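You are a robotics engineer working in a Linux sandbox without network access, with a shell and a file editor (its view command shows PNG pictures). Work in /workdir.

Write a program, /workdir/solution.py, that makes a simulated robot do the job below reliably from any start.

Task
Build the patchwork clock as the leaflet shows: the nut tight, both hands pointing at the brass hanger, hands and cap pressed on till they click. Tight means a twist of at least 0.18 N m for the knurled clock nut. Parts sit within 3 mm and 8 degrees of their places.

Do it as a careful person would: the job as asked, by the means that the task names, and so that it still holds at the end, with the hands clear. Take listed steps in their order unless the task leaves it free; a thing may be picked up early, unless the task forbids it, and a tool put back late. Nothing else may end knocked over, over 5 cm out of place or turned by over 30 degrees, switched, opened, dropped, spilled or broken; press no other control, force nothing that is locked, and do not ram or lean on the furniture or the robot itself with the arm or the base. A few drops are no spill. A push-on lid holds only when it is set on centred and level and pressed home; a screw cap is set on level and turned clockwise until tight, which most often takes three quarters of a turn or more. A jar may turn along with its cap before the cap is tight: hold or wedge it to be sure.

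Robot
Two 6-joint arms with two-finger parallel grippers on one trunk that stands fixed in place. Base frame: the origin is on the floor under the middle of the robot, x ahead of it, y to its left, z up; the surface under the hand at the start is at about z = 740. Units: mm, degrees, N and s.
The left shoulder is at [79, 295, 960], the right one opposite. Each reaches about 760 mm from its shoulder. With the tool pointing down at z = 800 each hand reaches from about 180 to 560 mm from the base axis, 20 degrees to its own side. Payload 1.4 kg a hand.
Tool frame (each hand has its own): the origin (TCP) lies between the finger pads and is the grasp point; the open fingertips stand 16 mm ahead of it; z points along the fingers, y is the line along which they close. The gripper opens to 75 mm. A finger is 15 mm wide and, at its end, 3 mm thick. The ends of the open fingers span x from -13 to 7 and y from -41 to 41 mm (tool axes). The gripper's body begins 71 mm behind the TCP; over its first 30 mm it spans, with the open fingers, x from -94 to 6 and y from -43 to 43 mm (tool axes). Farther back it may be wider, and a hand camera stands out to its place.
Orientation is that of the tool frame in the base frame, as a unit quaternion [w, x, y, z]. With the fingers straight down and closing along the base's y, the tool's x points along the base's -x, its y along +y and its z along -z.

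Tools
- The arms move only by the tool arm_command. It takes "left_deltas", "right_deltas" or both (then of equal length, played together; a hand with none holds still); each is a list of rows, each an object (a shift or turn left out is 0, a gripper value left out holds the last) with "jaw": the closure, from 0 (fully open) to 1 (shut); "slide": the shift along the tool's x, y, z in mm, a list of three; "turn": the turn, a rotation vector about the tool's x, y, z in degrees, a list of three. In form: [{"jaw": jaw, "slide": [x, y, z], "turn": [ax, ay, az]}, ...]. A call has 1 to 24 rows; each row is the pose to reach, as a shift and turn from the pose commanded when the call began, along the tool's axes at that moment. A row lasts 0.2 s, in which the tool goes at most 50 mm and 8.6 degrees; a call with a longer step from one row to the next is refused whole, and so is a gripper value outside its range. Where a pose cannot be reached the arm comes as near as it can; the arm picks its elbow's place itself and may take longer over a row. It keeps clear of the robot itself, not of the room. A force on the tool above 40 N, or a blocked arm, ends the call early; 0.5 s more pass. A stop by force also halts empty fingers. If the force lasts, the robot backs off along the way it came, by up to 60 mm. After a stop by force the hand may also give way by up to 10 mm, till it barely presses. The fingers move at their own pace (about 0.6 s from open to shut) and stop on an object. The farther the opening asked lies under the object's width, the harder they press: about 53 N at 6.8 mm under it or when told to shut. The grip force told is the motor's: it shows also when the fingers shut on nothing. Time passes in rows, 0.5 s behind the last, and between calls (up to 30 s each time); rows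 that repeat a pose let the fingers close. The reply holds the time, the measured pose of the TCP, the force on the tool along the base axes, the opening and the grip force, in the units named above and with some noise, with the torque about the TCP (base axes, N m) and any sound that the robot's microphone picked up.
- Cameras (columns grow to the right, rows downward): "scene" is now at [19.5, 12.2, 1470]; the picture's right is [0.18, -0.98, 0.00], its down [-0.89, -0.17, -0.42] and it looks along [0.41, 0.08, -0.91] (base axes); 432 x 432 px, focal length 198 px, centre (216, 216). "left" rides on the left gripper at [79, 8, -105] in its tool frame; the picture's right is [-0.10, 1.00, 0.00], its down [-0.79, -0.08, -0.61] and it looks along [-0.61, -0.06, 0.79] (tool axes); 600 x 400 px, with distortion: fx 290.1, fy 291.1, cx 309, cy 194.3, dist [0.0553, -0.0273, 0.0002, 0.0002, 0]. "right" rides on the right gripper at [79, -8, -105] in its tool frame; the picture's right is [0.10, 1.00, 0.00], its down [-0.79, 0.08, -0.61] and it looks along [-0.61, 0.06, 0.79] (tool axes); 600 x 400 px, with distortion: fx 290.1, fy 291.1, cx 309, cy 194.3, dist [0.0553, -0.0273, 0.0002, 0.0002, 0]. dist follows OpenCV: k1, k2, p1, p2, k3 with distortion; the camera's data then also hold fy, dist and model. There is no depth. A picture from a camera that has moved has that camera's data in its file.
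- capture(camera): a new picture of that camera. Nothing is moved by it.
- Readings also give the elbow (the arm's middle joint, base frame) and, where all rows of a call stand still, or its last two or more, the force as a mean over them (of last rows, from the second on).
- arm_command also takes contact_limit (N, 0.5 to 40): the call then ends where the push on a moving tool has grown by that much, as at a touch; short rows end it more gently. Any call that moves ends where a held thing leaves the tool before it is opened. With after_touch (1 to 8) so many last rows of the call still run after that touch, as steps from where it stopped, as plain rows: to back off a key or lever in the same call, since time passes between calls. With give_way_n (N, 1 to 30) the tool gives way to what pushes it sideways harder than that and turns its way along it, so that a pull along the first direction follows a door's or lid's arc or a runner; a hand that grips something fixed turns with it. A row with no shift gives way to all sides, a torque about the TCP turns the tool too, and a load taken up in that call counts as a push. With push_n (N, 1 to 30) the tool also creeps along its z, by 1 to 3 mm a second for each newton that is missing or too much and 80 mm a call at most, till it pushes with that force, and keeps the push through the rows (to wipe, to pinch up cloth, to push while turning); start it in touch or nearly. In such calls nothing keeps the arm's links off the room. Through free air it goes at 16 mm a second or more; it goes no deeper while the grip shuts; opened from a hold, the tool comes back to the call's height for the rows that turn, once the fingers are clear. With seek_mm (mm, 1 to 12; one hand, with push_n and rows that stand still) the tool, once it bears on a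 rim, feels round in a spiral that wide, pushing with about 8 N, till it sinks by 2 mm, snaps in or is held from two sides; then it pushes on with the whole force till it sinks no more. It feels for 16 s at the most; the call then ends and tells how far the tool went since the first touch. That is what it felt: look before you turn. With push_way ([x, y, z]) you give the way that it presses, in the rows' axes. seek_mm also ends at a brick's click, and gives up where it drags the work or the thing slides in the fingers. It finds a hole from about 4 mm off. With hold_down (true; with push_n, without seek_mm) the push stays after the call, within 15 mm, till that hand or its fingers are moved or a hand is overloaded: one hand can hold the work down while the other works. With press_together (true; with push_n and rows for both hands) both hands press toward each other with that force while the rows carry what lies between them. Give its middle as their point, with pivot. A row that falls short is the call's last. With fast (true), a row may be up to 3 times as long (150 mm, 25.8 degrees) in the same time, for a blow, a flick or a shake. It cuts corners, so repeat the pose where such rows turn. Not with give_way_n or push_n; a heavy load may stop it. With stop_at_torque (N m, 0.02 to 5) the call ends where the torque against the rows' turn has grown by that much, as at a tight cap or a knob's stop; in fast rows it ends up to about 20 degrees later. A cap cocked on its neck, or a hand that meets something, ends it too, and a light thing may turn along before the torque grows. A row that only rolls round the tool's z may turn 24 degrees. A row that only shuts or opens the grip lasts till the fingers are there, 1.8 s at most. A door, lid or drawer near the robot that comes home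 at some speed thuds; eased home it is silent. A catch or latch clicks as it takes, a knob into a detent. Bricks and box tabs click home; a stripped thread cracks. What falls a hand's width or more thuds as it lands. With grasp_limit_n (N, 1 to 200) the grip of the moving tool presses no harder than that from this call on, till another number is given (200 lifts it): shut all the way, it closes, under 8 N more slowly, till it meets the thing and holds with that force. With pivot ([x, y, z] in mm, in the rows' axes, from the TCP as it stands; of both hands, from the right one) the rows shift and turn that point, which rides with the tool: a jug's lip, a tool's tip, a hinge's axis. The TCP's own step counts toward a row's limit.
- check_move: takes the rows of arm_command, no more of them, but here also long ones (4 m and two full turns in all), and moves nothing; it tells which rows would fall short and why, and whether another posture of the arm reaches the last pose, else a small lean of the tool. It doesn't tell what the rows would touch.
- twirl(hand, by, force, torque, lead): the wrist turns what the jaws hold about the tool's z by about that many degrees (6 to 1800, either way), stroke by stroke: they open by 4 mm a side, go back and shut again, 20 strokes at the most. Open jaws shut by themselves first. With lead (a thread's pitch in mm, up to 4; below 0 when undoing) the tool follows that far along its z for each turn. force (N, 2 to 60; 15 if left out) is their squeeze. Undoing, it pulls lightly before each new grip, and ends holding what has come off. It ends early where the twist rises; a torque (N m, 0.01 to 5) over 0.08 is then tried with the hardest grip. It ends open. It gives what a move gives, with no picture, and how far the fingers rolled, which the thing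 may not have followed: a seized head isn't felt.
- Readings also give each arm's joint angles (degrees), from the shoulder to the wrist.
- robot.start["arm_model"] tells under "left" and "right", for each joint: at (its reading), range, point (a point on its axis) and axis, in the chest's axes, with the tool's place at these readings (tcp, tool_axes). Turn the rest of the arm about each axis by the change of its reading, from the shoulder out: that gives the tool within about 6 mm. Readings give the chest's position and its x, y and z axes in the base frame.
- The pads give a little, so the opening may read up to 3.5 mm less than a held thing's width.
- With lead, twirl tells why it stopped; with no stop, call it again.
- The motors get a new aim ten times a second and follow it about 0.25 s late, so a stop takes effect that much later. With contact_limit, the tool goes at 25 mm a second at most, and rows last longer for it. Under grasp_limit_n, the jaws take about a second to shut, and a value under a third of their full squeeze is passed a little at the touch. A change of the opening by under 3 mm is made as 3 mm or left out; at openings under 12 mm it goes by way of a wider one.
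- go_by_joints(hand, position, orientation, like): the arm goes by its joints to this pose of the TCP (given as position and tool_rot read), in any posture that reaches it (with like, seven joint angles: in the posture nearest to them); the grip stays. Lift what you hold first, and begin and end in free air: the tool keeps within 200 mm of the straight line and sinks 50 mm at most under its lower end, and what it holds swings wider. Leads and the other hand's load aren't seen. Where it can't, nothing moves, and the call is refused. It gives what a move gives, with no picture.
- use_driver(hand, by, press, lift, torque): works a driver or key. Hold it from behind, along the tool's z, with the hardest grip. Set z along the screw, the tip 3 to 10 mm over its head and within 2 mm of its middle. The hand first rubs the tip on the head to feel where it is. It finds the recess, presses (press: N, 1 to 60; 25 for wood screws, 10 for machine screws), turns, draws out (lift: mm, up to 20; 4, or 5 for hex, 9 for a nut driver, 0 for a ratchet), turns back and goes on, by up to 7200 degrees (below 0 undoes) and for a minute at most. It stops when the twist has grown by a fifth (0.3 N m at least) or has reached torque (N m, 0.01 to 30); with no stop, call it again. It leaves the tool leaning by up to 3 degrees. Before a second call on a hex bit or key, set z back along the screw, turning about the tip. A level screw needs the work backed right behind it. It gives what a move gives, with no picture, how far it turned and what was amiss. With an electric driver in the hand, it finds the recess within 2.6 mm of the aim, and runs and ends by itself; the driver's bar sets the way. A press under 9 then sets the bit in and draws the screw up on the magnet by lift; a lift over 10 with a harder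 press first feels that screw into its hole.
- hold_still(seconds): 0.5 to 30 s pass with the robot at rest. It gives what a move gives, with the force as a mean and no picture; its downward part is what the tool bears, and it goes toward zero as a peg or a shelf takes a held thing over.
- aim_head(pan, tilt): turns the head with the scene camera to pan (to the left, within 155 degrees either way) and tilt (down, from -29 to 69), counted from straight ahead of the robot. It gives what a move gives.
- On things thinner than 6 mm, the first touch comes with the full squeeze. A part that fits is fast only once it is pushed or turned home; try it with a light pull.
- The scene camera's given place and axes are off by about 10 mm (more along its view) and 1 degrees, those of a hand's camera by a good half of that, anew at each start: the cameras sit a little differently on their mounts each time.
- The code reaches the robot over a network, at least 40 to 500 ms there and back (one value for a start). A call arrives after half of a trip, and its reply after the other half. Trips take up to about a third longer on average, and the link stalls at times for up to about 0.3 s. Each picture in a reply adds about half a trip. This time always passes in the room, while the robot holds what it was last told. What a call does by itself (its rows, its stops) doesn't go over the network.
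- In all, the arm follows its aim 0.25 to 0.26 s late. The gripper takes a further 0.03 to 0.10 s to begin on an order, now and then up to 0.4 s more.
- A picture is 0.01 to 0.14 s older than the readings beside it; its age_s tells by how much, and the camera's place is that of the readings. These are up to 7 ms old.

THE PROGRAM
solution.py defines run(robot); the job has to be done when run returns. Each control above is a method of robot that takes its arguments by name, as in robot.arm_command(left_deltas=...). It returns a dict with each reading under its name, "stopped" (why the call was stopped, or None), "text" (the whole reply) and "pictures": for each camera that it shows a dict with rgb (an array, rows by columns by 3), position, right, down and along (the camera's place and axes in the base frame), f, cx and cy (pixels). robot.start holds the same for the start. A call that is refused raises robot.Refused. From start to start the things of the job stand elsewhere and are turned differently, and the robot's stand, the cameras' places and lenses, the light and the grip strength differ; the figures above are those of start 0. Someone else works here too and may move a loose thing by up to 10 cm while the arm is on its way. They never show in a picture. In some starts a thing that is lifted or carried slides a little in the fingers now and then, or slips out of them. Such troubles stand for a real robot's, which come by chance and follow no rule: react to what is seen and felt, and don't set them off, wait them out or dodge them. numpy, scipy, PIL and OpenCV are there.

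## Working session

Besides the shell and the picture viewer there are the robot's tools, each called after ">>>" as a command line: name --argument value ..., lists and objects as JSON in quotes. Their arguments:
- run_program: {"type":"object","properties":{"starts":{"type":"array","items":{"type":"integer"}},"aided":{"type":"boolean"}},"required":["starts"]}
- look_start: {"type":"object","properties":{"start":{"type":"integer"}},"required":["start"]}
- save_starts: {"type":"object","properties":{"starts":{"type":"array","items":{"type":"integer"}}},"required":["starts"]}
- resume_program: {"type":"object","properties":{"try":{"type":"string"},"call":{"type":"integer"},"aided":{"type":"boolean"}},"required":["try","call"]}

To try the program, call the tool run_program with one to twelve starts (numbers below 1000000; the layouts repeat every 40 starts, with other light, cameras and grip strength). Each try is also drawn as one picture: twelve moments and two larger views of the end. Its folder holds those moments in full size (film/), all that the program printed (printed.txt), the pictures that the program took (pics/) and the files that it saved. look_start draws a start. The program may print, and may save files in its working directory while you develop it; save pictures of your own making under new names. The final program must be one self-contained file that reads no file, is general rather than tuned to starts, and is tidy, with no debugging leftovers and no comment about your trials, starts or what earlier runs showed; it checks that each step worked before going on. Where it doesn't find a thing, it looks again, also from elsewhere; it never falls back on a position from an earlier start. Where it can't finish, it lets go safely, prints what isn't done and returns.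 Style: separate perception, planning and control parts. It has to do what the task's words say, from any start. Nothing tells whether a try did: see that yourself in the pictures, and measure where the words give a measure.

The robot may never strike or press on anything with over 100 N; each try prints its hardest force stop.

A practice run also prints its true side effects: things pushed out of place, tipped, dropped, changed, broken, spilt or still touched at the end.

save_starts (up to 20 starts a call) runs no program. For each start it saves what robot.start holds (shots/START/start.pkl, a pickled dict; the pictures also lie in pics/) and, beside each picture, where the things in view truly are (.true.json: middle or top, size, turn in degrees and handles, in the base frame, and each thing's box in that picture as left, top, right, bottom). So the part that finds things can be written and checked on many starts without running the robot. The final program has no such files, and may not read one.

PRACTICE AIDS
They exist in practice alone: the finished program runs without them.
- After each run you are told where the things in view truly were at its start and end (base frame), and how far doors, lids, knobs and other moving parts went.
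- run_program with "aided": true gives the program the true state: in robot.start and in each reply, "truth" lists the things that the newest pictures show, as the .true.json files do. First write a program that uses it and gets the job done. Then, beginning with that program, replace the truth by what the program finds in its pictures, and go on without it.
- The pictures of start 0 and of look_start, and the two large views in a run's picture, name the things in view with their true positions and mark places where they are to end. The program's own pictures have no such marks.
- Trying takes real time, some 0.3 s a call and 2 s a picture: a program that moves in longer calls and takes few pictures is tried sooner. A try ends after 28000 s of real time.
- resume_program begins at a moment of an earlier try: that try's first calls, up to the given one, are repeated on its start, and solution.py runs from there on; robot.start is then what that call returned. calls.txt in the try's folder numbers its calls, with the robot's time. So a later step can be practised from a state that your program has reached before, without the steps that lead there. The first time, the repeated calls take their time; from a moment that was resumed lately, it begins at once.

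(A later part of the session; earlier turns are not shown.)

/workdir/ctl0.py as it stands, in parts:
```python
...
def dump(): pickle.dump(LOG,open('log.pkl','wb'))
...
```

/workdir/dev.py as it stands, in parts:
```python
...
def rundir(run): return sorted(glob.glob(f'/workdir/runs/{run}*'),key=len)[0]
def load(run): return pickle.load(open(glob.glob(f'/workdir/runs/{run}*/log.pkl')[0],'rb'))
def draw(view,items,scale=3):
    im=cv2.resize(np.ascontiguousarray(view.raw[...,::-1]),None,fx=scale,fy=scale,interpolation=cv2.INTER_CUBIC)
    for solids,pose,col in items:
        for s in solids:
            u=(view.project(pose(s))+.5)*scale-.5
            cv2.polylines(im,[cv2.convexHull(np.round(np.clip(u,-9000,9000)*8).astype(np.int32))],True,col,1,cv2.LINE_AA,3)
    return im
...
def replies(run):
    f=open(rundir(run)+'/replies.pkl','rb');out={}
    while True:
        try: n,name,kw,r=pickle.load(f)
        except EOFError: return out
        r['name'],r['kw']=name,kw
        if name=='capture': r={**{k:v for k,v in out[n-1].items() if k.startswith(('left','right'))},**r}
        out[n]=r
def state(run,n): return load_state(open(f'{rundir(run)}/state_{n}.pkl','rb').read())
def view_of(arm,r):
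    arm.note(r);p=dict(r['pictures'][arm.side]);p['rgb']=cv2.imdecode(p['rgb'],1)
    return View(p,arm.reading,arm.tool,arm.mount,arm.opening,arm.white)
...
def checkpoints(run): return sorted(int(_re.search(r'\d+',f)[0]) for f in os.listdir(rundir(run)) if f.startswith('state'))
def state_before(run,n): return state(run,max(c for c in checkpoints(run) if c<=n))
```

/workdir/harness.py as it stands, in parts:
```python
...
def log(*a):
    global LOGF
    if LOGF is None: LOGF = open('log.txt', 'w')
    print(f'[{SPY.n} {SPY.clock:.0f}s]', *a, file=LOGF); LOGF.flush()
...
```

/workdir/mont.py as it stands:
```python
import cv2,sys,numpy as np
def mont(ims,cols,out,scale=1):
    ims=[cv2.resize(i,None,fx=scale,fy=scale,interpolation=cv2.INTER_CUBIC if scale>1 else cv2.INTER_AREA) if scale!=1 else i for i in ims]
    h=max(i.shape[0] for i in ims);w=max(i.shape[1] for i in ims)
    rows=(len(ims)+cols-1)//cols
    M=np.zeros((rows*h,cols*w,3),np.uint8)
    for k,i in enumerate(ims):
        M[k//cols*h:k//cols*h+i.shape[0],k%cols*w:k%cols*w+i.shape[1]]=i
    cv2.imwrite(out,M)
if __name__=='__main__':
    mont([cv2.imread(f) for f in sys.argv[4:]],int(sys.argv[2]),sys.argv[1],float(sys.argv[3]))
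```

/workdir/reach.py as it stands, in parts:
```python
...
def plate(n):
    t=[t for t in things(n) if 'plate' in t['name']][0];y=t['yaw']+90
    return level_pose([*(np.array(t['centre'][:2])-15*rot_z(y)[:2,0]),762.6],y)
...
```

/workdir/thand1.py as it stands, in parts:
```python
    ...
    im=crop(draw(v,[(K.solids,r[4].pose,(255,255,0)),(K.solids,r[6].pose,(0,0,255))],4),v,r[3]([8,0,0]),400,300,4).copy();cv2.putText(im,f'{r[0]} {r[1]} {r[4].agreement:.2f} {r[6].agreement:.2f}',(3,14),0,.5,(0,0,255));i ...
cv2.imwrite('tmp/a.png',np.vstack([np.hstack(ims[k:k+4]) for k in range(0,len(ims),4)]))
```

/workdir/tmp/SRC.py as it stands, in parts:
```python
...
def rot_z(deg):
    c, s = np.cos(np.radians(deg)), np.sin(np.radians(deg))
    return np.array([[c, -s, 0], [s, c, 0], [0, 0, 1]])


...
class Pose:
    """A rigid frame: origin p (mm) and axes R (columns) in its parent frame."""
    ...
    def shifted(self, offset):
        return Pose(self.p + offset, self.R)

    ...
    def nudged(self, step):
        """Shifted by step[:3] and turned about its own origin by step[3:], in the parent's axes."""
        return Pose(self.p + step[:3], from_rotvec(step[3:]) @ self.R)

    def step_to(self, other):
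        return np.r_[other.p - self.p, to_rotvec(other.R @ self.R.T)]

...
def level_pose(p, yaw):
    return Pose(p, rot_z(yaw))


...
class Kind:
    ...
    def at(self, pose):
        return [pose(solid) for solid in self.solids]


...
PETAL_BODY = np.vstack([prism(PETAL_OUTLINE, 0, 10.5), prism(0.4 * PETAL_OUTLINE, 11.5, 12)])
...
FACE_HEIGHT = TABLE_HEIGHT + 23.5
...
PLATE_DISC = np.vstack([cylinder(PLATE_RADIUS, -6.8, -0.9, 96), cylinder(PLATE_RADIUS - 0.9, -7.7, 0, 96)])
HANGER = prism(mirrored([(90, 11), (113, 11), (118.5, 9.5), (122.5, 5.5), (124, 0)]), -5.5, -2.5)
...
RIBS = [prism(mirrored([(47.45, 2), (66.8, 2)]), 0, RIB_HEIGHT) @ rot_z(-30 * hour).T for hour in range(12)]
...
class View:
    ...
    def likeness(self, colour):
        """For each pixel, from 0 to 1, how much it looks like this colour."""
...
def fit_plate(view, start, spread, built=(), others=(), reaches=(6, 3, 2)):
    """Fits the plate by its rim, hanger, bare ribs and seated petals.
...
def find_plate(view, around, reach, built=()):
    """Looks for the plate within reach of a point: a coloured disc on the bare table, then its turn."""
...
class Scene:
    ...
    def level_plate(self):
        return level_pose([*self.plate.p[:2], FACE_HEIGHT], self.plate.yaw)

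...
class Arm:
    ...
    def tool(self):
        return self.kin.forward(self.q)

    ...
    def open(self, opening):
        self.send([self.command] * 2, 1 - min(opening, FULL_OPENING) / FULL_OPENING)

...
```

```bash
cd /workdir && python ent.py 036 9 "hand" 11 | head -150
```

```text
== 0 1020 hour hand left lean 5 q [-20,38,3,45,3,-41]
    1050   0.9   0.2  63.4 r -0.8  1.5 -2.3 T  1.5 -0.5   64 y-2 t0
    1052   1.0   1.9  57.3 r  0.0  0.5  0.2 T  0.6  1.8   58 y-0 t2
    1054   0.9   0.7  53.5 r  0.1 -0.3  0.1 T  0.5  0.8   54 y-0 t2
    1060  -6.9  -2.6  30.1 r -6.8 14.8  5.4 T  0.5 -0.2   30 y-0 t2
    1064   2.4   2.4  65.2 r  3.3 -9.9 -5.1 T  1.5  1.2   70 y-4 t17
    1066  -0.7  -2.7  59.7 r  0.3 -0.4  0.7 T -0.6 -3.2   62 y-0 t7
    1068  -0.5  -0.1  50.7 r  0.4  0.3  0.6 T -0.5 -0.2   52 y-0 t7
    1072  -8.7  -2.6  44.8 r  6.5 -13.6  0.1 T -1.5  0.9   40 y-0 t7 >  1.7  0.5 p1.2
    1074  -6.8  -1.9  42.7 r  6.0 -13.0 -0.6 T -1.5  0.9   40 y-0 t6 >  1.7  0.5 p1.8
    1118  -2.2  -2.4  37.5 r -0.8 -2.3  6.9 T  1.6  1.0   38 y 2 t3 >  1.5  0.9 p2.6
    TROUBLE in pass_step the hour hand does not go ont
== 0 1228 minute hand left lean 5 q [-22,38,0,46,0,-3]
    1259  -5.3   3.8  64.2 r  0.1  0.9 -1.6 T -12.5 -0.2   30 y-0 t0
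    1261  -2.2   2.1  59.4 r  0.1  0.9 -0.4 T -12.5 -0.2   30 y-0 t0
    1263   0.2   0.9  53.4 r -0.2 -0.1  1.2 T -12.5 -0.2   30 y-0 t0
    1266   1.3   0.4  50.0 r -0.3 -0.5  1.2 T -12.5 -0.2   30 y-0 t0 > -1.1 -1.4 p1.2
    1270  -1.8  -0.7  45.4 r  0.3  0.3  0.4 T -12.5 -0.2   30 y-0 t0 >  1.6  0.7 p1.2
    1272  -1.7  -0.6  45.5 r -0.2  0.5  0.4 T -12.5 -0.2   30 y-0 t0 >  1.6  0.7 p1.7
    1274  -0.2   0.1  45.5 r -0.6  0.4  0.7 T -12.5 -0.2   30 y-0 t0 >  1.4  1.2 p2.0
    1276  -0.0   0.6  45.5 r -0.7  0.4  0.8 T -12.5 -0.2   30 y-0 t0 >  0.3 -1.8 p2.3
    1278  -0.1   0.6  45.5 r -0.8  0.5  0.9 T -12.5 -0.2   30 y-0 t0 >  0.3 -1.8 p2.6
    1316  -0.1   0.1  45.5 r -0.8  0.5  1.5 T -13.5 -0.2   30 y-0 t0 >  0.8 -1.6 p2.6
    TROUBLE in pass_step the minute hand does not go o
== 0 1346 minute hand left lean -10 q [-22,54,-25,71,-0,-2]
    1367  -0.0  -2.6  65.3 r  0.3 -0.6  1.5 T -13.5 -0.2   30 y-0 t0
    1369   0.5  -0.1  60.7 r -0.1 -0.4  0.3 T -13.5 -0.2   30 y-0 t0
    1371   0.9   0.8  54.2 r -0.1 -0.2  0.3 T -13.5 -0.2   30 y-0 t0
    1374   2.8  -0.1  50.5 r -0.7 -1.4  0.4 T -13.5 -0.2   30 y-0 t0 > -1.7 -0.6 p1.2
    1378  -1.0  -1.0  45.4 r -0.2  0.0 -0.0 T -13.5 -0.2   30 y-0 t0 >  1.2  1.3 p1.2
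    1380  -0.7  -0.7  45.5 r -0.5  0.0  0.2 T -13.5 -0.2   30 y-0 t0 >  1.2  1.3 p1.6
    1382   0.1   0.3  45.5 r -0.7  0.1  0.3 T -13.5 -0.2   30 y-0 t0 >  0.1 -1.8 p1.8
    1384   0.1   0.1  45.5 r -0.7  0.1  0.3 T -13.5 -0.2   30 y-0 t0 >  0.1 -1.8 p2.1
    1386  -0.1  -0.6  45.5 r -0.8  0.2 -0.0 T -13.5 -0.2   30 y-0 t0 >  1.4  1.2 p2.3
    1394   0.2   0.5  45.5 r -0.7  0.1 -0.1 T -13.5  0.8   30 y-0 t0 > -1.8 -0.1 p2.6
    1398  -1.0  -0.2  38.8 r -0.4  1.0 -0.2 T -12.5  0.8   30 y-0 t0
== 1 946 hour hand right lean 5 q [41,40,-1,46,-1,17]
    964   0.7   2.7  67.8 r  0.0  0.7 -3.8 T  0.7  3.3   68 y-5 t1
    966   1.2  -0.2  58.0 r -0.2  0.5 -0.1 T  0.5 -0.2   58 y-1 t1
    968   0.4  -0.7  52.5 r  0.1 -0.1 -0.0 T  0.4 -1.2   54 y-1 t2
    973  -4.4  -3.6  43.1 r  4.8 -10.9 -0.3 T  0.5 -0.2   38 y-1 t2 >  0.3  1.8 p1.2
    975  -0.6  -1.9  37.4 r  4.8 -11.3  1.4 T  0.5 -0.2   38 y-1 t2 >  0.3  1.8 p1.8
    977   0.9   0.4  37.6 r  4.9 -11.3 -1.4 T  0.6  0.8   38 y-1 t2 > -1.8  0.1 p2.0
    979  -3.5  -1.8  40.3 r  5.4 -12.5  0.5 T -1.4  1.0   38 y-1 t2 >  0.8  1.6 p2.0
    981  -4.0  -1.9  41.8 r  7.8 -17.6 -0.5 T -1.4  1.0   38 y-1 t2 >  0.6  1.7 p2.4
    983  -1.3  -0.5  37.4 r  7.7 -17.8  0.3 T -1.4  1.0   38 y-1 t2 >  1.4  1.2 p2.6
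    1019  -1.3  -0.7  37.5 r  8.1 -19.2  0.5 T -0.3  1.6   38 y 0 t2 >  0.8  1.6 p2.6
    TROUBLE in pass_step the hour hand does not go ont
== 4 1625 hour hand left lean 5 q [-31,37,4,44,2,-25]
    1654  -1.0   4.9  64.0 r  1.5  2.0  5.1 T -0.7  5.0   64 y 6 t1
    1656   1.1   0.7  59.1 r  0.1 -0.0  0.7 T  1.0  1.2   60 y 1 t2
    1658   1.1   0.7  53.9 r -0.0 -0.1 -0.1 T  0.8  0.2   54 y 1 t2
    1663  -0.6  -0.0  36.3 r -5.0 -11.0  2.0 T -1.4  0.1   38 y-0 t1 >  1.8 -0.2 p1.2
    1665  -1.3   0.6  37.6 r -5.3 -11.1  2.0 T -1.4  0.1   38 y-0 t1 >  1.7 -0.5 p1.7
    1667  -1.5   1.4  39.6 r -7.8 -16.4  3.1 T -0.4 -0.5   38 y 1 t2 > -0.2 -1.8 p2.0
    1669  -0.2   0.5  37.5 r -7.8 -16.5  3.5 T -0.4 -0.5   38 y 1 t2 > -0.2 -1.8 p2.3
    1671  -0.6   0.3  37.4 r -7.8 -16.8  3.9 T -0.4 -0.2   38 y-0 t1 >  1.7 -0.5 p2.6
    1673  -0.5   0.6  37.6 r -8.0 -17.1  3.7 T -0.4 -0.2   38 y-0 t1 >  0.6 -1.7 p2.6
    1699  -0.3   0.6  37.5 r -7.6 -19.0  3.0 T  0.6 -0.4   38 y-0 t1 >  0.3 -1.8 p2.6
    1701  -0.4   0.5  37.5 r -7.6 -19.1  3.1 T  0.3 -1.3   38 y-0 t1 >  0.3 -1.8
== 5 1263 hour hand left lean 5 q [-36,36,6,43,2,-28]
    1285  -1.4   2.2  65.9 r  1.9  3.4  0.6 T -0.7  2.4   66 y 2 t1
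    1287   3.4   1.0  61.3 r -0.8 -0.4  0.5 T  3.9  0.3   62 y 2 t3
    1289   1.7   0.7  53.9 r -0.2  0.0  0.5 T  2.0  1.1   56 y 1 t3
    1293   2.2   0.1  45.0 r -0.5 -0.4  0.6 T  1.8  0.1   46 y 1 t3 > -1.7 -0.6 p1.2
    1295   1.7   0.2  45.4 r  0.1  0.4  0.3 T  1.8  0.1   46 y 1 t3 > -1.7 -0.6 p1.7
    1299  -0.2  -0.8  37.4 r  0.9  2.1 -1.1 T -0.6 -1.0   38 y-0 t2 >  0.8  1.6 p1.2
    1301   0.2   0.1  37.5 r  0.9  2.9 -0.7 T  0.6 -0.3   38 y-0 t2 > -1.7 -0.6 p1.4
    1305  -5.0   2.1  28.3 r  2.5 11.9 -7.5 T -0.4 -0.4   30 y 1 t1
    1309   2.4  -0.7  65.0 r -0.9 -7.6  8.9 T  1.5 -0.9   70 y10 t13
    1357   9.0  -1.2  26.8 r -7.0 -24.9 13.7 T 20.2 -3.9   28 y11 t17
    TROUBLE in fit_on_shaft the hour hand does not go 
== 5 1385 hour hand left lean 5 q [-35,34,9,43,3,-42]
    1414   0.1  -0.2  66.3 r  0.3  0.5 -0.4 T -0.4  0.6   66 y-1 t1
    1416  -0.1   0.1  59.1 r -0.1  0.2  0.2 T -0.4  0.2   60 y-0 t0
    1418   0.6   0.8  52.3 r  0.1 -0.3 -0.3 T -0.2  1.2   54 y-0 t1
    1422   3.9   0.5  31.8 r  1.0 -2.6  0.6 T -0.2  1.2   38 y-0 t1 >  0.8 -1.6 p1.2
    1424   4.3   0.5  31.6 r  0.7 -2.5  0.3 T -0.2  1.2   38 y-0 t1 >  0.6 -1.7 p1.6
    1426   4.6  -0.8  31.6 r  1.1 -2.0  0.2 T  0.6  0.0   36 y-0 t0 >  1.4  1.2 p1.9
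    1430   6.1  -0.2  29.4 r  1.4  6.1 -0.1 T  0.6  0.0   30 y-0 t1
    1434   1.2   3.4  64.5 r  0.3  0.7  0.4 T -5.0  3.0   66 y-0 t5
    1436   0.6   0.1  58.0 r  0.1 -0.0 -0.1 T -5.5  0.0   60 y-0 t6
    1487   0.5  -0.4  50.4 r -0.7  1.5  1.3 T -4.4  0.5   52 y 1 t5 > -1.1 -1.4 p2.6
    TROUBLE in pass_step the hour hand does not go ont
== 5 1520 hour hand left lean 0 q [-44,29,19,42,0,109]
    1536   0.6   0.5  67.5 r  1.4 -0.4 -1.4 T -0.4  0.9   68 y-2 t1
    1538  -0.2  -1.1  60.4 r -0.2  0.1  0.1 T -0.4  0.6   62 y-1 t1
    1540  -0.5   0.5  52.9 r -0.4 -0.4  0.0 T -1.2  1.7   54 y-1 t1
    1546   1.3  -0.1  36.5 r -1.2 -1.6  0.1 T  0.6  0.4   38 y-1 t2 > -1.8 -0.1 p1.2
    1548   0.7   0.2  36.6 r -0.5 -2.5 -0.3 T -0.4  0.6   38 y-1 t2 > -1.7 -0.6 p1.7
    1550   1.0   0.1  37.2 r  0.4 -4.1  0.0 T -0.4  0.6   38 y-1 t2 > -1.8 -0.4 p2.1
    1552   0.7   0.2  37.4 r  0.8 -4.3 -0.4 T -0.6 -0.4   38 y-1 t2 > -1.7 -0.6 p2.5
    1554  -0.1  -0.1  37.4 r  1.3 -4.5 -0.7 T -1.5  0.1   38 y-2 t2 >  0.6  1.7 p2.6
    1556   0.2   1.2  37.3 r  1.6 -4.2 -0.5 T -1.4  1.1   38 y-2 t2 > -1.1 -1.4 p2.6
    1592  -0.2  -0.2  37.3 r  7.3 -5.0 -3.1 T -1.7 -0.5   38 y-3 t3 > -1.7 -0.6 p2.6
    TROUBLE in pass_step the hour hand does not go ont
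== 5 1620 hour hand left lean 5 q [-38,34,9,42,2,-24]
    1655   0.3   1.0  68.0 r  0.7  2.0 -0.5 T -0.4 -0.1   68 y 1 t0
    1657   1.3   0.9  60.5 r  0.2  0.5  0.2 T  0.7  0.4   62 y 2 t2
    1659  -1.6   0.8  51.8 r  0.2  0.0  0.1 T -2.4  0.2   52 y 1 t2
    1663  -0.7  -0.5  36.7 r  0.5 -0.2  0.6 T -1.5 -0.9   38 y 1 t2 >  1.7  0.5 p1.2
    1667  -9.2   4.0  35.2 r  1.6  8.0 -4.2 T -0.4 -0.4   30 y 2 t1
    1671   8.3  -0.5  63.3 r  0.1 -2.7  3.3 T  8.9 -1.1   66 y 6 t9
    1673   0.1  -0.1  58.7 r  0.1 -0.6  0.2 T  0.6 -0.9   60 y 3 t6
    1675  -1.9  -1.7  52.9 r  0.1  0.4 -0.6 T -0.7 -2.4   54 y 2 t6
    1678   0.2  -0.2  46.4 r  0.1  0.3 -0.6 T  1.4 -1.7   48 y 2 t5 > -1.8 -0.4 p1.2
    1698  -0.8   0.3  37.5 r  1.1  2.3  0.4 T -0.3  0.6   38 y 2 t3 >  1.8 -0.2 p2.6
    1700  -0.6   0.4  37.5 r  1.1  2.3  0.4 T -0.3  0.6   38 y 2 t3 >  1.8 -0.2 p2.6
== 6 824 hour hand left lean 5 q [-26,38,3,44,1,-8]
    850  -1.4   0.6  66.7 r  0.8  2.1  2.4 T -1.5 -0.1   66 y 3 t1
    852  -0.5   1.9  57.7 r -0.0  0.0  0.3 T -0.5  1.6   58 y 1 t2
    854   0.6   1.3  55.7 r -0.1 -0.3  0.1 T  0.5  0.9   56 y 0 t2
    861  -4.5   1.9  28.6 r  1.7  5.4 -5.9 T  0.5 -0.1   30 y 0 t2
    865   1.8  -1.0  67.1 r -0.9 -2.7  4.4 T  0.6 -0.9   70 y 5 t7
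    867  -0.9   0.0  57.4 r -0.0 -0.2 -0.4 T -1.5 -0.4   60 y 1 t4
    869   0.4  -1.3  53.8 r -0.1 -0.2 -0.4 T -0.5 -1.4   56 y 1 t4
    875   0.9  -0.7  37.1 r -0.5 -0.7 -0.6 T  0.5 -1.1   38 y 0 t5 > -0.7  1.7 p1.2
    877   0.6  -0.5  37.5 r -0.5 -0.4 -0.7 T  0.5 -1.1   38 y 0 t5 > -0.7  1.7 p1.6
    931  -2.6   1.8  37.5 r -1.5 -1.9 -0.5 T -0.4  1.5   38 y 1 t6 >  1.4 -1.2 p2.6
    TROUBLE in sight_plate the plate is not where it w
== 6 961 hour hand left lean 5 q [-27,42,-5,47,0,-3]
    987  -0.6   4.2  64.9 r  1.3  2.5  2.3 T -1.0  4.1   64 y 4 t1
    989   1.3   3.9  57.3 r  0.1 -0.0  1.4 T  1.1  4.0   58 y 2 t2
    991   0.8   2.0  53.4 r -0.1 -0.1  0.2 T  0.3  2.3   54 y 1 t2
    994   2.6   1.1  50.3 r -0.3 -0.4 -0.0 T  2.4  1.5   52 y 1 t2 > -0.7 -1.7 p1.2
    998  -1.7  -1.7  45.3 r  0.8  1.5 -1.5 T -1.2 -2.6   46 y-0 t2 >  1.2  1.3 p1.2
    1000  -1.6  -1.2  45.5 r  0.6  2.3 -1.6 T -0.3 -1.5   46 y-0 t2 >  1.2  1.3 p1.8
    1004  -3.0   2.9  41.4 r -3.4 -8.1  2.5 T  0.4  1.6   38 y-0 t2 >  0.3 -1.8 p1.2
    1006  -2.5   2.5  40.7 r -5.1 -11.9  4.0 T  0.4  1.6   38 y-0 t2 >  0.3 -1.8 p1.7
    1008  -0.9   0.7  37.5 r -5.0 -12.3  3.0 T  0.5  0.6   38 y-0 t2 >  1.0 -1.5 p2.1
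    1050  -0.7   0.8  37.5 r -5.9 -15.9  1.4 T -0.4 -0.1   38 y-1 t1 >  0.6 -1.7 p2.6
    TROUBLE in pass_step the hour hand does not go ont
== 6 1200 minute hand left lean -5 q [-25,51,-21,64,-2,-20]
    1220   2.6  -2.8  66.8 r -0.5  0.9  1.9 T -13.5  0.5   30 y-0 t0
    1222   0.1   1.1  57.3 r  0.0 -0.2  0.8 T -13.5  0.5   30 y-0 t0
    1224   1.0   0.1  55.4 r  0.1 -0.4  0.1 T -13.5  0.5   30 y-0 t0
    1228   0.4   0.0  45.1 r  0.1 -0.5 -0.0 T 21.9 25.7   20 y-131 t0 > -1.1 -1.4 p1.2
    1230  -0.2  -0.5  45.4 r  0.0 -0.5 -0.2 T 21.9 25.7   20 y-131 t0 >  0.6  1.7 p1.4
    1232  -0.4  -0.1  45.5 r -0.1 -0.4 -0.1 T 21.9 25.7   20 y-131 t0 >  1.0  1.5 p1.7
    1234  -0.4  -0.1  45.5 r -0.3 -0.3  0.1 T -13.5  0.5   30 y-0 t0 >  1.2  1.3 p2.0
    1236  -0.5  -0.0  45.5 r -0.5 -0.3  0.1 T -13.5  0.5   30 y-0 t0 >  1.4  1.2 p2.3
    1238  -0.1   0.2  45.5 r -0.5 -0.1  0.2 T -13.5  0.5   30 y-0 t0 >  0.8 -1.6 p2.6
    1274   0.0   0.1  45.5 r -2.6  0.4  0.9 T 22.0 24.7   20 y-131 t0 >  1.4  1.2 p2.6
    TROUBLE in pass_step the minute hand does not go o
== 8 1222 hour hand left lean 5 q [-21,37,4,45,-4,49]
    1247   6.4   0.7  66.5 r  0.9 -0.4 -2.0 T  5.5  0.1   66 y-3 t1
    1249   2.7  -3.1  60.7 r  0.1 -0.4  0.3 T  2.5 -2.6   60 y-1 t0
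    1251   0.9  -0.9  53.3 r -0.3  0.4  0.2 T  0.5 -0.6   54 y-1 t1
    1256  -1.4   0.2  36.8 r -0.7 -0.7 -0.7 T -1.5  0.4   36 y-1 t1 >  1.6 -0.7 p1.2
    1258  -0.8   0.3  37.3 r -0.1 -1.9 -0.4 T -1.5  0.4   36 y-1 t1 >  1.6 -0.7 p1.6
```

```bash
cd /workdir && W=200 ./lg 036_start0 "PLAN|TROUBLE|on seat|fit plate|plate \[|hold" 224 252 | tail -22; W=200 ./lg 036_start12 "PLAN|TROUBLE|on seat|fit plate|hold" 205 219 | tail -14;  W=200 ./lg 036_start4 "PLAN|TROUBLE|on seat|fit plate|hold" 195 207 | tail -12
```

```text
[224 492s] PLAN (yellow petal, right, lean, 35, exact, True, cramp 0, from, [ 467.15, -220.21, 740. ], to, [531.11, 84.68, 763.5 ], seat, q, [ 20., 45., 5., 40., -35., 90.], [ 37., 65., -37., 28., 10.
[234 512s] hold [ 0.06 -1.24 -0.97] rv[-1.44 0.12 0.82] ag 0.96 w 58.2
[239 524s] fit plate ag 0.42 n 172 vis 0.46
[239 524s] TROUBLE in sight_plate the plate is not where it was
[205 475s] fit plate ag 0.39 n 183 vis 0.52
[205 475s] fit plate ag 0.42 n 195 vis 0.52
[205 475s] TROUBLE in sight_plate the plate is not where it was
 self.stroke(search, self.scene.plate.inverse((hold.where.p - UP * top, np.zeros(3
 hold.arm.drag(hold.pose(point, plate.R[:, :2] @ shift, search.pull
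```

```bash
cd /workdir && cat > tpl2.py <<'EOF'
"""tpl2.py run:call ... : the plate fit in a picture"""
from dev import *
ims=[]
for a in sys.argv[1:]:
    run,n=a.split(':');n=int(n);R=replies(run);b=state_before(run,n)
    side=list(R[n]['pictures'])[0];arm=b.arms[side=='right'];v=view_of(arm,R[n]);sc=b.scene
    others=b.hold.kind.at(v.tool@b.hold.pose) if b.hold else []
    f=fit_plate(v,sc.level_plate,[5,5,4,.5,.5,1.5],sc.built,others,(12,6,3,2))
    print(a,f.agreement,f.points,sc.level_plate.step_to(f.pose),[k.name for k,_ in sc.built],b.hold and b.hold.kind.name)
    ims.append(draw(v,[([PLATE_DISC,HANGER,*RIBS],f.pose,(0,0,255))]+[([s(PETAL_BODY)],f.pose,(255,0,0)) for k,s in sc.built if k.is_petal],1.5))
    ims.append(cv2.resize(np.dstack([(v.likeness('wood')*255).astype(np.uint8)]*3),None,fx=1.5,fy=1.5))
cv2.imwrite('tmp/a.png',np.vstack([np.hstack(ims[k:k+2]) for k in range(0,len(ims),2)]))
EOF
python tpl2.py 036_start0:239 036_start12:205
```

```text
036_start0:239 0.4226044226044226 172 [-1.55  4.07  0.14  1.86 -0.16  1.36] ['red petal', 'red petal', 'yellow petal'] yellow petal
036_start12:205 0.7538126361655774 346 [-1.26 -1.19  0.57 -0.65  0.56 -0.03] ['red petal', 'red petal'] yellow petal
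```

View /workdir/tmp/a.png

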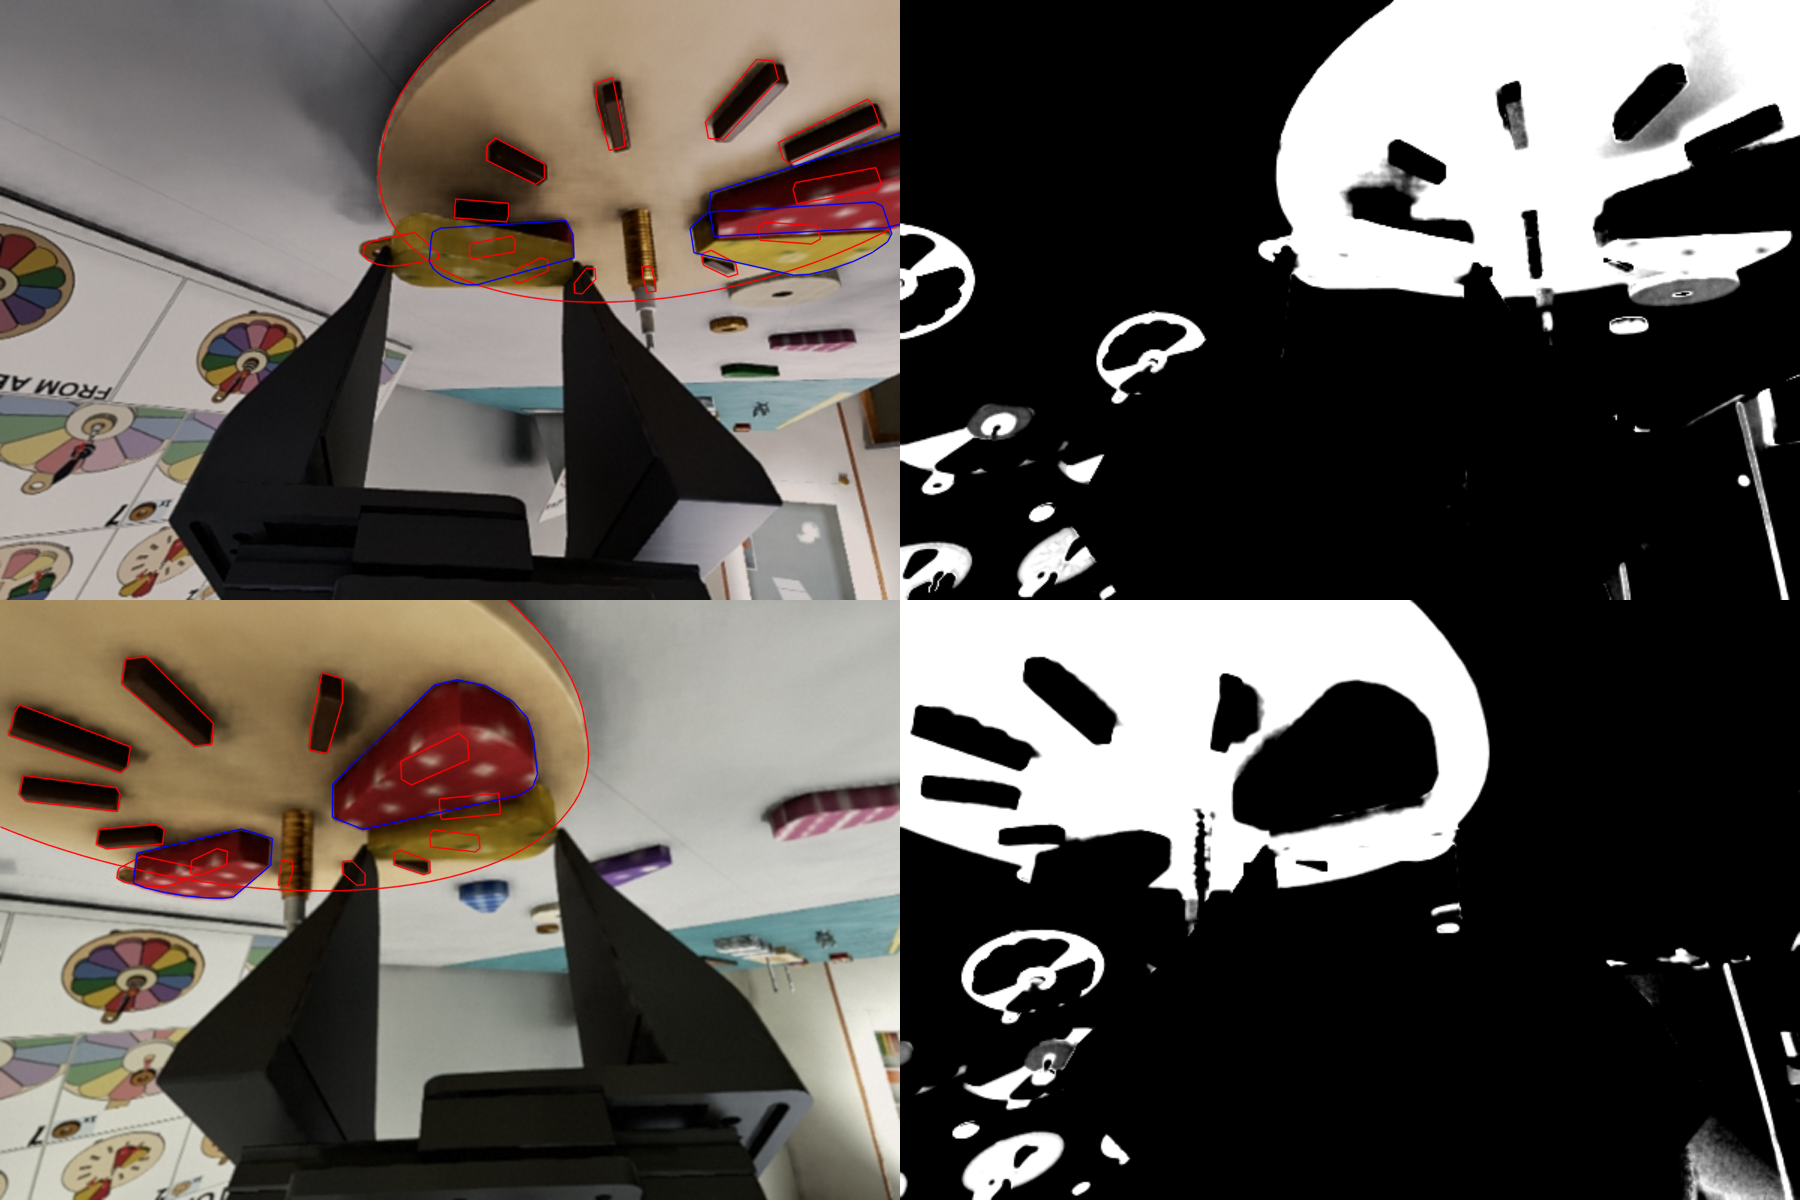

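```bash
cd /workdir && grep -h -B3 "TROUBLE in sight_plate" runs/036_start*/log.txt | grep -c TROUBLE; for d in runs/036_start*; do grep "TROUBLE in sight_plate" $d/log.txt | sed "s|^\[\([0-9]*\) .*|${d#runs/}:\1|"; done | tr '\n' ' ' > tmp/cases.txt; cat tmp/cases.txt; cat > tpl3.py <<'EOF'
from dev import *
import time
for a in sys.argv[1:]:
    run,n=a.split(':');n=int(n);R=replies(run);b=state_before(run,n)
    side=list(R[n]['pictures'])[0];arm=b.arms[side=='right'];v=view_of(arm,R[n]);sc=b.scene
    others=b.hold.kind.at(v.tool@b.hold.pose) if b.hold else []
    print(a)
    for sp,re in (([5,5,4,.5,.5,1.5],(12,6,3,2)),([5,5,4,1.5,1.5,2],(12,6,3,2)),([5,5,4,1.5,1.5,2],(12,8,5,3,2,2))):
      t=time.time();out=[]
      for sh in ([0,0,0],[4,0,0],[-4,0,0],[0,4,0],[0,-4,0],[0,0,3],[0,0,-3]):
        f=fit_plate(v,sc.level_plate.shifted(sh),sp,sc.built,others,re);out.append(f)
      f=max(out,key=lambda f:f.agreement)
      print('  ',[round(f.agreement,2) for f in out],sc.level_plate.step_to(f.pose),'%.2f'%((time.time()-t)/7))
EOF
python tpl3.py $(cat tmp/cases.txt)
```

```text
8
036_start0:239 036_start0:283 036_start1:147 036_start12:205 036_start12:283 036_start4:193 036_start4:356 036_start6:933 036_start0:239
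   [0.42, 0.45, 0.41, 0.38, 0.42, 0.39, 0.44] [-1.12  4.82 -0.53  1.73  0.22  1.36] 0.09
   [0.39, 0.46, 0.37, 0.41, 0.43, 0.42, 0.45] [-1.21  4.88 -0.51  1.82  0.26  1.47] 0.09
   [0.4, 0.46, 0.38, 0.44, 0.39, 0.48, 0.42] [-2.08  3.34  1.55  2.47 -1.81  0.59] 0.12
036_start0:283
   [0.37, 0.44, 0.5, 0.48, 0.39, 0.47, 0.39] [-1.41  3.36 -0.01  0.46 -1.1   0.38] 0.09
   [0.37, 0.44, 0.48, 0.49, 0.41, 0.48, 0.4] [-1.45  3.27  0.21  0.61 -1.27  0.35] 0.09
   [0.44, 0.44, 0.5, 0.51, 0.43, 0.51, 0.43] [-1.44  3.22  0.06  0.39 -1.31  0.3 ] 0.13
036_start1:147
   [0.43, 0.45, 0.69, 0.66, 0.45, 0.57, 0.44] [-0.96 -0.91  0.79  0.16  0.39  0.23] 0.09
   [0.43, 0.44, 0.69, 0.62, 0.45, 0.55, 0.44] [-0.96 -0.91  0.78  0.16  0.39  0.24] 0.09
   [0.43, 0.44, 0.69, 0.43, 0.45, 0.43, 0.44] [-0.96 -0.91  0.79  0.16  0.39  0.24] 0.12
036_start12:205
   [0.75, 0.76, 0.75, 0.62, 0.75, 0.76, 0.75] [-1.26 -1.19  0.57 -0.65  0.56 -0.03] 0.08
   [0.76, 0.76, 0.75, 0.59, 0.75, 0.75, 0.75] [-1.26 -1.19  0.57 -0.65  0.57 -0.03] 0.08
   [0.75, 0.75, 0.75, 0.75, 0.75, 0.76, 0.75] [-1.26 -1.19  0.57 -0.66  0.57 -0.03] 0.11
036_start12:283
   [0.87, 0.87, 0.43, 0.46, 0.87, 0.87, 0.87] [ 0.2  -3.07  0.29 -0.64  0.56 -0.26] 0.09
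   [0.87, 0.87, 0.42, 0.48, 0.87, 0.87, 0.87] [ 0.19 -3.07  0.29 -0.64  0.57 -0.26] 0.09
   [0.87, 0.87, 0.87, 0.45, 0.87, 0.87, 0.87] [ 0.19 -3.07  0.29 -0.64  0.56 -0.26] 0.12
036_start4:193
   [0.29, 0.29, 0.34, 0.46, 0.21, 0.27, 0.29] [ 3.48  6.51 -0.06  0.3   0.82  2.89] 0.07
   [0.29, 0.28, 0.34, 0.46, 0.2, 0.25, 0.29] [ 3.47  6.52 -0.06  0.31  0.84  2.89] 0.09
   [0.34, 0.29, 0.46, 0.45, 0.21, 0.34, 0.34] [ 3.48  6.42 -0.07  0.35  0.79  2.82] 0.12
036_start4:356
   [0.74, 0.74, 0.74, 0.74, 0.73, 0.74, 0.73] [ 0.66  0.74  0.71  0.25  0.35 -0.12] 0.10
   [0.73, 0.73, 0.74, 0.73, 0.73, 0.74, 0.73] [ 0.65  0.73  0.71  0.25  0.37 -0.12] 0.09
   [0.74, 0.73, 0.73, 0.74, 0.74, 0.73, 0.73] [ 0.65  0.73  0.71  0.24  0.37 -0.12] 0.13
036_start6:933
   [0.06, 0.05, 0.06, 0.05, 0.07, 0.05, 0.06] [ 4.43 -8.08 -0.43  0.51 -0.7  -0.61] 0.14
   [0.06, 0.07, 0.05, 0.08, 0.08, 0.07, 0.05] [ 5.77 -9.91 -2.01 -5.1  -8.31 -0.75] 0.12
   [0.07, 0.06, 0.05, 0.07, 0.15, 0.06, 0.05] [  6.35 -10.67  -0.96  -5.97  -9.43  -1.27] 0.12
```

```bash
cd /workdir && cat > tpl3.py <<'EOF'
from dev import *
import time
rng=np.random.default_rng(0)
for a in sys.argv[1:]:
    run,n=a.split(':');n=int(n);R=replies(run);b=state_before(run,n)
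    side=list(R[n]['pictures'])[0];arm=b.arms[side=='right'];v=view_of(arm,R[n]);sc=b.scene
    others=b.hold.kind.at(v.tool@b.hold.pose) if b.hold else []
    P=[t for t in R[n].get('truth',[]) if 'plate' in t['name']]
    print(a,P and (P[0]['centre'],P[0]['yaw']+90,P[0]['tilt']),sc.plate.p,sc.plate.yaw, P and np.array(P[0]['centre'][:2])-15*rot_z(P[0]['yaw']+90)[:2,0])
    out=[]
    for k in range(60):
        f=fit_plate(v,sc.level_plate.nudged(rng.normal(size=6)*[5,5,2,.5,.5,3]),[5,5,4,.5,.5,1.5],sc.built,others,(12,6,3,2));out.append(f)
    f=max(out,key=lambda f:f.agreement)
    print('  ',sorted([round(f.agreement,2) for f in out])[::-6],sc.level_plate.step_to(f.pose))
    f=find_plate(v,sc.plate.p,40,sc.built)
    print('  find',f and (f.agreement,sc.level_plate.step_to(f.pose)))
EOF
python tpl3.py 036_start0:239 036_start0:283 036_start4:193 036_start6:933
```

```text
036_start0:239 ([491.0, 127.0, 777.0], -3.0, 0) [487.14 115.15 764.72] -4.7186066682331 [476.02 127.79]
   [0.66, 0.64, 0.47, 0.46, 0.44, 0.43, 0.42, 0.4, 0.39, 0.33] [-2.08  2.85  0.8   0.22  0.17  0.27]
  find None
036_start0:283 ([491.0, 127.0, 777.0], -3.0, 0) [486.94 114.6  764.33] -4.7400924053429145 [476.02 127.79]
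   [0.66, 0.65, 0.64, 0.49, 0.47, 0.46, 0.45, 0.42, 0.4, 0.36] [-1.59  2.99  0.68  0.14  0.18  0.33]
  find None
036_start4:193 ([400.0, 119.0, 777.0], 6.0, 0) [389.03 110.55 764.95] 1.4590548969088892 [385.08 117.43]
   [0.78, 0.77, 0.45, 0.34, 0.29, 0.27, 0.21, 0.2, 0.16, 0.11] [ 3.31  8.1   0.63 -0.07 -0.01  4.42]
  find (0.6996753246753247, array([ 3.32,  8.11,  0.67, -0.06, -0.04,  4.4 ]))
036_start6:933 ([433.0, 99.0, 777.0], -6.0, 0) [404.48 126.64 763.36] 1.8872018154868075 [418.08 100.57]
   [0.17, 0.09, 0.08, 0.07, 0.06, 0.05, 0.05, 0.05, 0.04, 0.03] [ 13.01 -13.18   0.64  -2.44  -0.38  -2.92]
  find None
```

```bash
cd /workdir && cat > mkbench.py <<'EOF'
from dev import *
import re
cases=[]
for s in (0,1,4,12,9,5):
    run=f'036_start{s}';R=replies(run);cps=checkpoints(run)
    ns=[int(m[1]) for l in open(rundir(run)+'/log.txt') for m in [re.match(r'\[(\d+) \d+s\]\s+on seat',l)] if m]
    seen=set()
    for n in ns:
        c=max(c for c in cps if c<=n)
        if n-c>12 or (c,n-c>6) in seen: continue
        seen.add((c,n-c>6))
        b=state(run,c)
        if not b.hold: continue
        side=list(R[n]['pictures'])[0];arm=b.arms[side=='right'];v=view_of(arm,R[n]);sc=b.scene
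        others=b.hold.kind.at(v.tool@b.hold.pose)
        f=max((fit_plate(v,sc.level_plate.shifted(sh),[5,5,4,.5,.5,1.5],sc.built,others,(12,6,3,2)) for sh in ([0,0,0],[3,0,0],[-3,0,0],[0,3,0],[0,-3,0])),key=lambda f:f.agreement)
        if f.agreement>0.6: cases.append((run,n,c,f.pose.p,f.pose.R,f.agreement))
    print(s,len(cases))
pickle.dump(cases,open('tmp/platecases.pkl','wb'))
EOF
time python mkbench.py
cat > tpl4.py <<'EOF'
from dev import *
import time
cases=pickle.load(open('tmp/platecases.pkl','rb'))[::3]
RR={};V=[]
for run,n,c,p,Rm,ag in cases:
    if run not in RR: RR={run:replies(run)}
    R=RR[run];b=state(run,c);side=list(R[n]['pictures'])[0];v=view_of(b.arms[side=='right'],R[n])
    V.append((v,b.scene.built,b.hold.kind.at(v.tool@b.hold.pose),Pose(p,Rm),ag))
print(len(V),np.percentile([x[4] for x in V],[5,25,50,75]))
for re in eval(sys.argv[1]):
    rng=np.random.default_rng(0);ok=[];t=time.time()
    for v,built,others,pose,ag in V:
        for k in range(3):
            st=level_pose([*pose.p[:2],FACE_HEIGHT],pose.yaw).nudged(rng.normal(size=6)*[4,4,.7,0,0,2])
            f=fit_plate(v,st,[5,5,4,.5,.5,1.5],built,others,re)
            ok.append((np.linalg.norm(f.pose.p-pose.p)<1,f.agreement,ag))
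    ok=np.array(ok);bad=ok[ok[:,0]==0]
    print(re,ok[:,0].mean().round(3),'bad agreements',np.sort(bad[:,1])[-6:],'%.2f'%((time.time()-t)/len(ok)))
EOF
python tpl4.py "[(12,6,3,2),(24,12,6,3,2),(30,20,12,6,3,2),(20,20,12,8,5,3,2)]"
```

```text
0 37
1 70
4 114
12 149
9 183
5 227
76 [0.65 0.72 0.76 0.8 ]
(12, 6, 3, 2) 0.934 bad agreements [0.46 0.49 0.49 0.49 0.52 0.53] 0.10
(24, 12, 6, 3, 2) 1.0 bad agreements [] 0.13
(30, 20, 12, 6, 3, 2) 1.0 bad agreements [] 0.16
(20, 20, 12, 8, 5, 3, 2) 1.0 bad agreements [] 0.14
real	2m10.356s
user	2m9.623s
sys	0m0.774s
```

```bash
cd /workdir && W=230 ./lg 036_start0 "TROUBLE|GRIP|TWIST|SNUG|squeeze|poised|TEXT|TIGHTEN" 855 1020 | cut -c1-210 | head -90
```

```text
[855 1668s] TIGHTEN
[860 1681s] poised in 1 [1.14 1.88] gap 1.3
[861 1683s] squeeze 24.2
[861 1683s] GRIP [-0.11 0.07 23.5 ] yaw 2.1 [([423.0, 160.0, 777.0], -86.0, 0, ([408.0, 159.0, 793.0], -163.0, 0]
[864 1694s] TWIST -180 14.0 J6 defl 0.29 T [0.03 0.32 0.09] F [ 5.18 -2.89 11.98] w 24.2 at [-2.35 -4.23 21.94]
[870 1706s] poised in 1 [1.61 0.31] gap 0.1
[871 1708s] squeeze 24.2
[871 1708s] GRIP [ 0.27 -0.16 23.49] yaw 2.1 [([423.0, 160.0, 777.0], -86.0, 0, ([408.0, 159.0, 792.0], 16.0, 0]
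[874 1718s] TWIST -180 14.0 J6 defl 0.40 T [0.06 0.45 0.08] F [ 5.67 -2.44 11.38] w 24.3 at [-1.79 -4.56 22.07]
[879 1727s] poised in 0 [0.14 1.45] gap 1.7
[880 1729s] squeeze 24.2
[880 1729s] GRIP [ 1.1 -0.64 23.46] yaw 2.0 [([424.0, 160.0, 777.0], -86.0, 0, ([409.0, 159.0, 792.0], -163.0, 0]
[883 1740s] TWIST -180 14.0 J6 defl 0.92 T [-0.05 -0.06 0.06] F [ 4.59 -3.13 10.99] w 24.3 at [-0.07 -3.14 21.59]
[888 1750s] poised in 0 [0.13 0.62] gap 0.5
[889 1752s] squeeze 24.2
[889 1752s] GRIP [ 0.32 -0.19 23.49] yaw 2.1 [([424.0, 160.0, 777.0], -86.0, 0, ([409.0, 159.0, 791.0], 17.0, 0]
[892 1762s] TWIST -180 14.0 J6 defl 0.44 T [0.14 0.33 0.06] F [ 6.21 -3.36 10.65] w 24.3 at [-0.56 -3.17 21.83]
[897 1772s] poised in 0 [1.32 1.58] gap -0.3
[898 1774s] squeeze 24.3
[898 1774s] GRIP [ 0.58 -0.34 23.47] yaw 2.3 [([425.0, 159.0, 777.0], -86.0, 0, ([410.0, 158.0, 791.0], -162.0, 0]
[901 1783s] TWIST -180 14.0 J6 defl 0.33 T [0.12 0.25 0.06] F [ 4.56 -3.33 10.87] w 24.3 at [-0.52 -3.11 21.25]
[906 1793s] poised in 0 [0.14 1.84] gap 0.2
[907 1795s] squeeze 24.3
[907 1795s] GRIP [ 0.73 -0.42 23.45] yaw 2.4 [([425.0, 159.0, 777.0], -86.0, 0, ([410.0, 158.0, 791.0], 18.0, 0]
[910 1804s] TWIST -180 14.0 J6 defl 0.82 T [0.16 0.23 0.05] F [ 4.9 -3.4 11.29] w 24.5 at [-0.08 -2.69 21.59]
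[915 1814s] poised in 0 [1.54 1.43] gap -0.2
[916 1816s] squeeze 24.3
[916 1816s] GRIP [ 0.52 -0.31 23.46] yaw 2.4 [([426.0, 159.0, 777.0], -86.0, 0, ([411.0, 158.0, 790.0], -162.0, 0]
[919 1827s] TWIST -180 14.0 J6 defl 0.30 T [0.11 0.21 0.11] F [ 4.63 -3.23 11.2 ] w 24.5 at [-0.32 -2.6 21.32]
[924 1837s] poised in 0 [0.96 0.49] gap -1.0
[925 1839s] squeeze 24.5
[925 1839s] GRIP [ 0.45 -0.26 23.46] yaw 2.3 [([426.0, 159.0, 777.0], -86.0, 0, ([411.0, 158.0, 790.0], 18.0, 0]
[928 1849s] TWIST -180 14.0 J6 defl 0.85 T [0.28 0.45 0.11] F [ 5.77 -4.51 11.12] w 24.5 at [-0.55 -2.2 21.64]
[933 1859s] poised in 0 [1.97 0.46] gap -0.4
[934 1861s] squeeze 24.3
[934 1861s] GRIP [-0.2 0.12 23.53] yaw 2.3 [([426.0, 159.0, 777.0], -86.0, 0, ([411.0, 158.0, 789.0], -162.0, 0]
[937 1872s] TWIST -180 14.0 J6 defl 0.40 T [0.25 0.43 0.11] F [ 5.31 -4.05 10.63] w 24.6 at [-0.72 -1.21 21.54]
[943 1884s] poised in 1 [1.82 0.68] gap 0.0
[944 1886s] squeeze 24.3
[944 1886s] GRIP [ 0.27 -0.16 23.46] yaw 2.3 [([426.0, 159.0, 777.0], -86.0, 0, ([411.0, 157.0, 789.0], 18.0, 0]
[947 1895s] TWIST -180 14.0 J6 defl 0.65 T [0.11 0.09 0.07] F [ 4.22 -3.33 10.49] w 24.6 at [-0.8 -2.23 21.3 ]
[956 1914s] poised in 4 [0.33 0.59] gap 0.1
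[957 1915s] squeeze 24.5
[957 1915s] GRIP [-0.35 0.2 23.56] yaw 2.3 [([426.0, 159.0, 777.0], -86.0, 0, ([411.0, 158.0, 789.0], -161.0, 0]
[960 1926s] TWIST -180 14.0 J6 defl -0.09 T [0.25 0.43 0.08] F [ 5.96 -4.42 10.09] w 24.6 at [-1.52 -2.45 21.28]
[966 1938s] poised in 1 [0.7 0.16] gap 0.8
[967 1940s] squeeze 24.3
[967 1940s] GRIP [ 0.31 -0.18 23.44] yaw 2.3 [([426.0, 159.0, 777.0], -86.0, 0, ([411.0, 158.0, 788.0], 18.0, 0]
[970 1952s] TWIST -180 14.0 J6 defl 0.86 T [-0.02 0.05 0.18] F [ 3.88 -3.37 10.87] w 22.9 at [-0.78 -3.62 21.53]
[978 1968s] poised in 3 [1.07 1.58] gap 0.5
[979 1970s] squeeze 22.7
[979 1970s] GRIP [-0.43 0.23 23.59] yaw 1.9 [([426.0, 159.0, 777.0], -86.0, 0, ([411.0, 158.0, 788.0], -138.0, 0]
[981 1972s] TEXT arm_command stopped in row 3 (left hand: the torque grew by the amount asked; the commanded pose is now the measured one stopped in row 3 (left hand: the torque grew by the amount asked; the co
[981 1972s] TROUBLE in twist the left arm stopped: stopped in row 3 (left hand: the torque grew by the amount asked; the commanded pose is now the measured one
[984 1977s] TWIST -7 14.0 J6 defl 1.37 T [ 0. -0.18 0.32] F [-6.29 1.71 16.38] w 22.7 at [-0.07 -2.03 22.13]
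[985 1978s] TWIST -7 14.0 J6 defl 1.32 T [-0.08 -0.16 0.36] F [-5.31 2.36 16.17] w 22.7 at [-0.18 -2.16 22.12]
[986 1980s] TWIST -7 14.0 J6 defl 1.48 T [-0.02 -0.11 0.4 ] F [-5.87 2.28 16.1 ] w 22.7 at [-0.04 -2.21 22.11]
[987 1982s] TWIST -7 14.0 J6 defl 1.38 T [-0.2 -0.44 0.36] F [-7.6 2.85 15.78] w 22.7 at [ 0.16 -2.32 22.32]
[988 1983s] TWIST -7 14.0 J6 defl 2.08 T [ 0.06 -0.06 0.49] F [-4.94 1.9 15.94] w 22.7 at [ 0.21 -2.38 22.38]
[988 1983s] SNUG False 0.26
[995 1995s] poised in 3 [1.75 1.67] gap 0.8
[996 2001s] squeeze 16.3
[996 2001s] TROUBLE in grip_on_shaft the fingers missed their hold at the shaft
[1005 2019s] TIGHTEN
[1010 2032s] poised in 0 [0.81 0.2 ] gap 1.1
[1011 2035s] squeeze 23.4
[1011 2035s] GRIP [ 0.12 -0.04 23.5 ] yaw 0.5 [([424.0, 160.0, 777.0], -88.0, 0, ([409.0, 159.0, 788.0], -167.0, 0]
[1013 2038s] TEXT arm_command stopped in row 3 (left hand: the torque grew by the amount asked; the commanded pose is now the measured one stopped in row 3 (left hand: the torque grew by the amount asked; the c
[1013 2038s] TROUBLE in twist the left arm stopped: stopped in row 3 (left hand: the torque grew by the amount asked; the commanded pose is now the measured one
[1016 2042s] TWIST -7 14.0 J6 defl 2.91 T [-0.02 -0.33 0.46] F [-5.82 0.92 15.34] w 23.2 at [-0.66 -0.34 22.41]
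[1016 2042s] SNUG True 0.35
```

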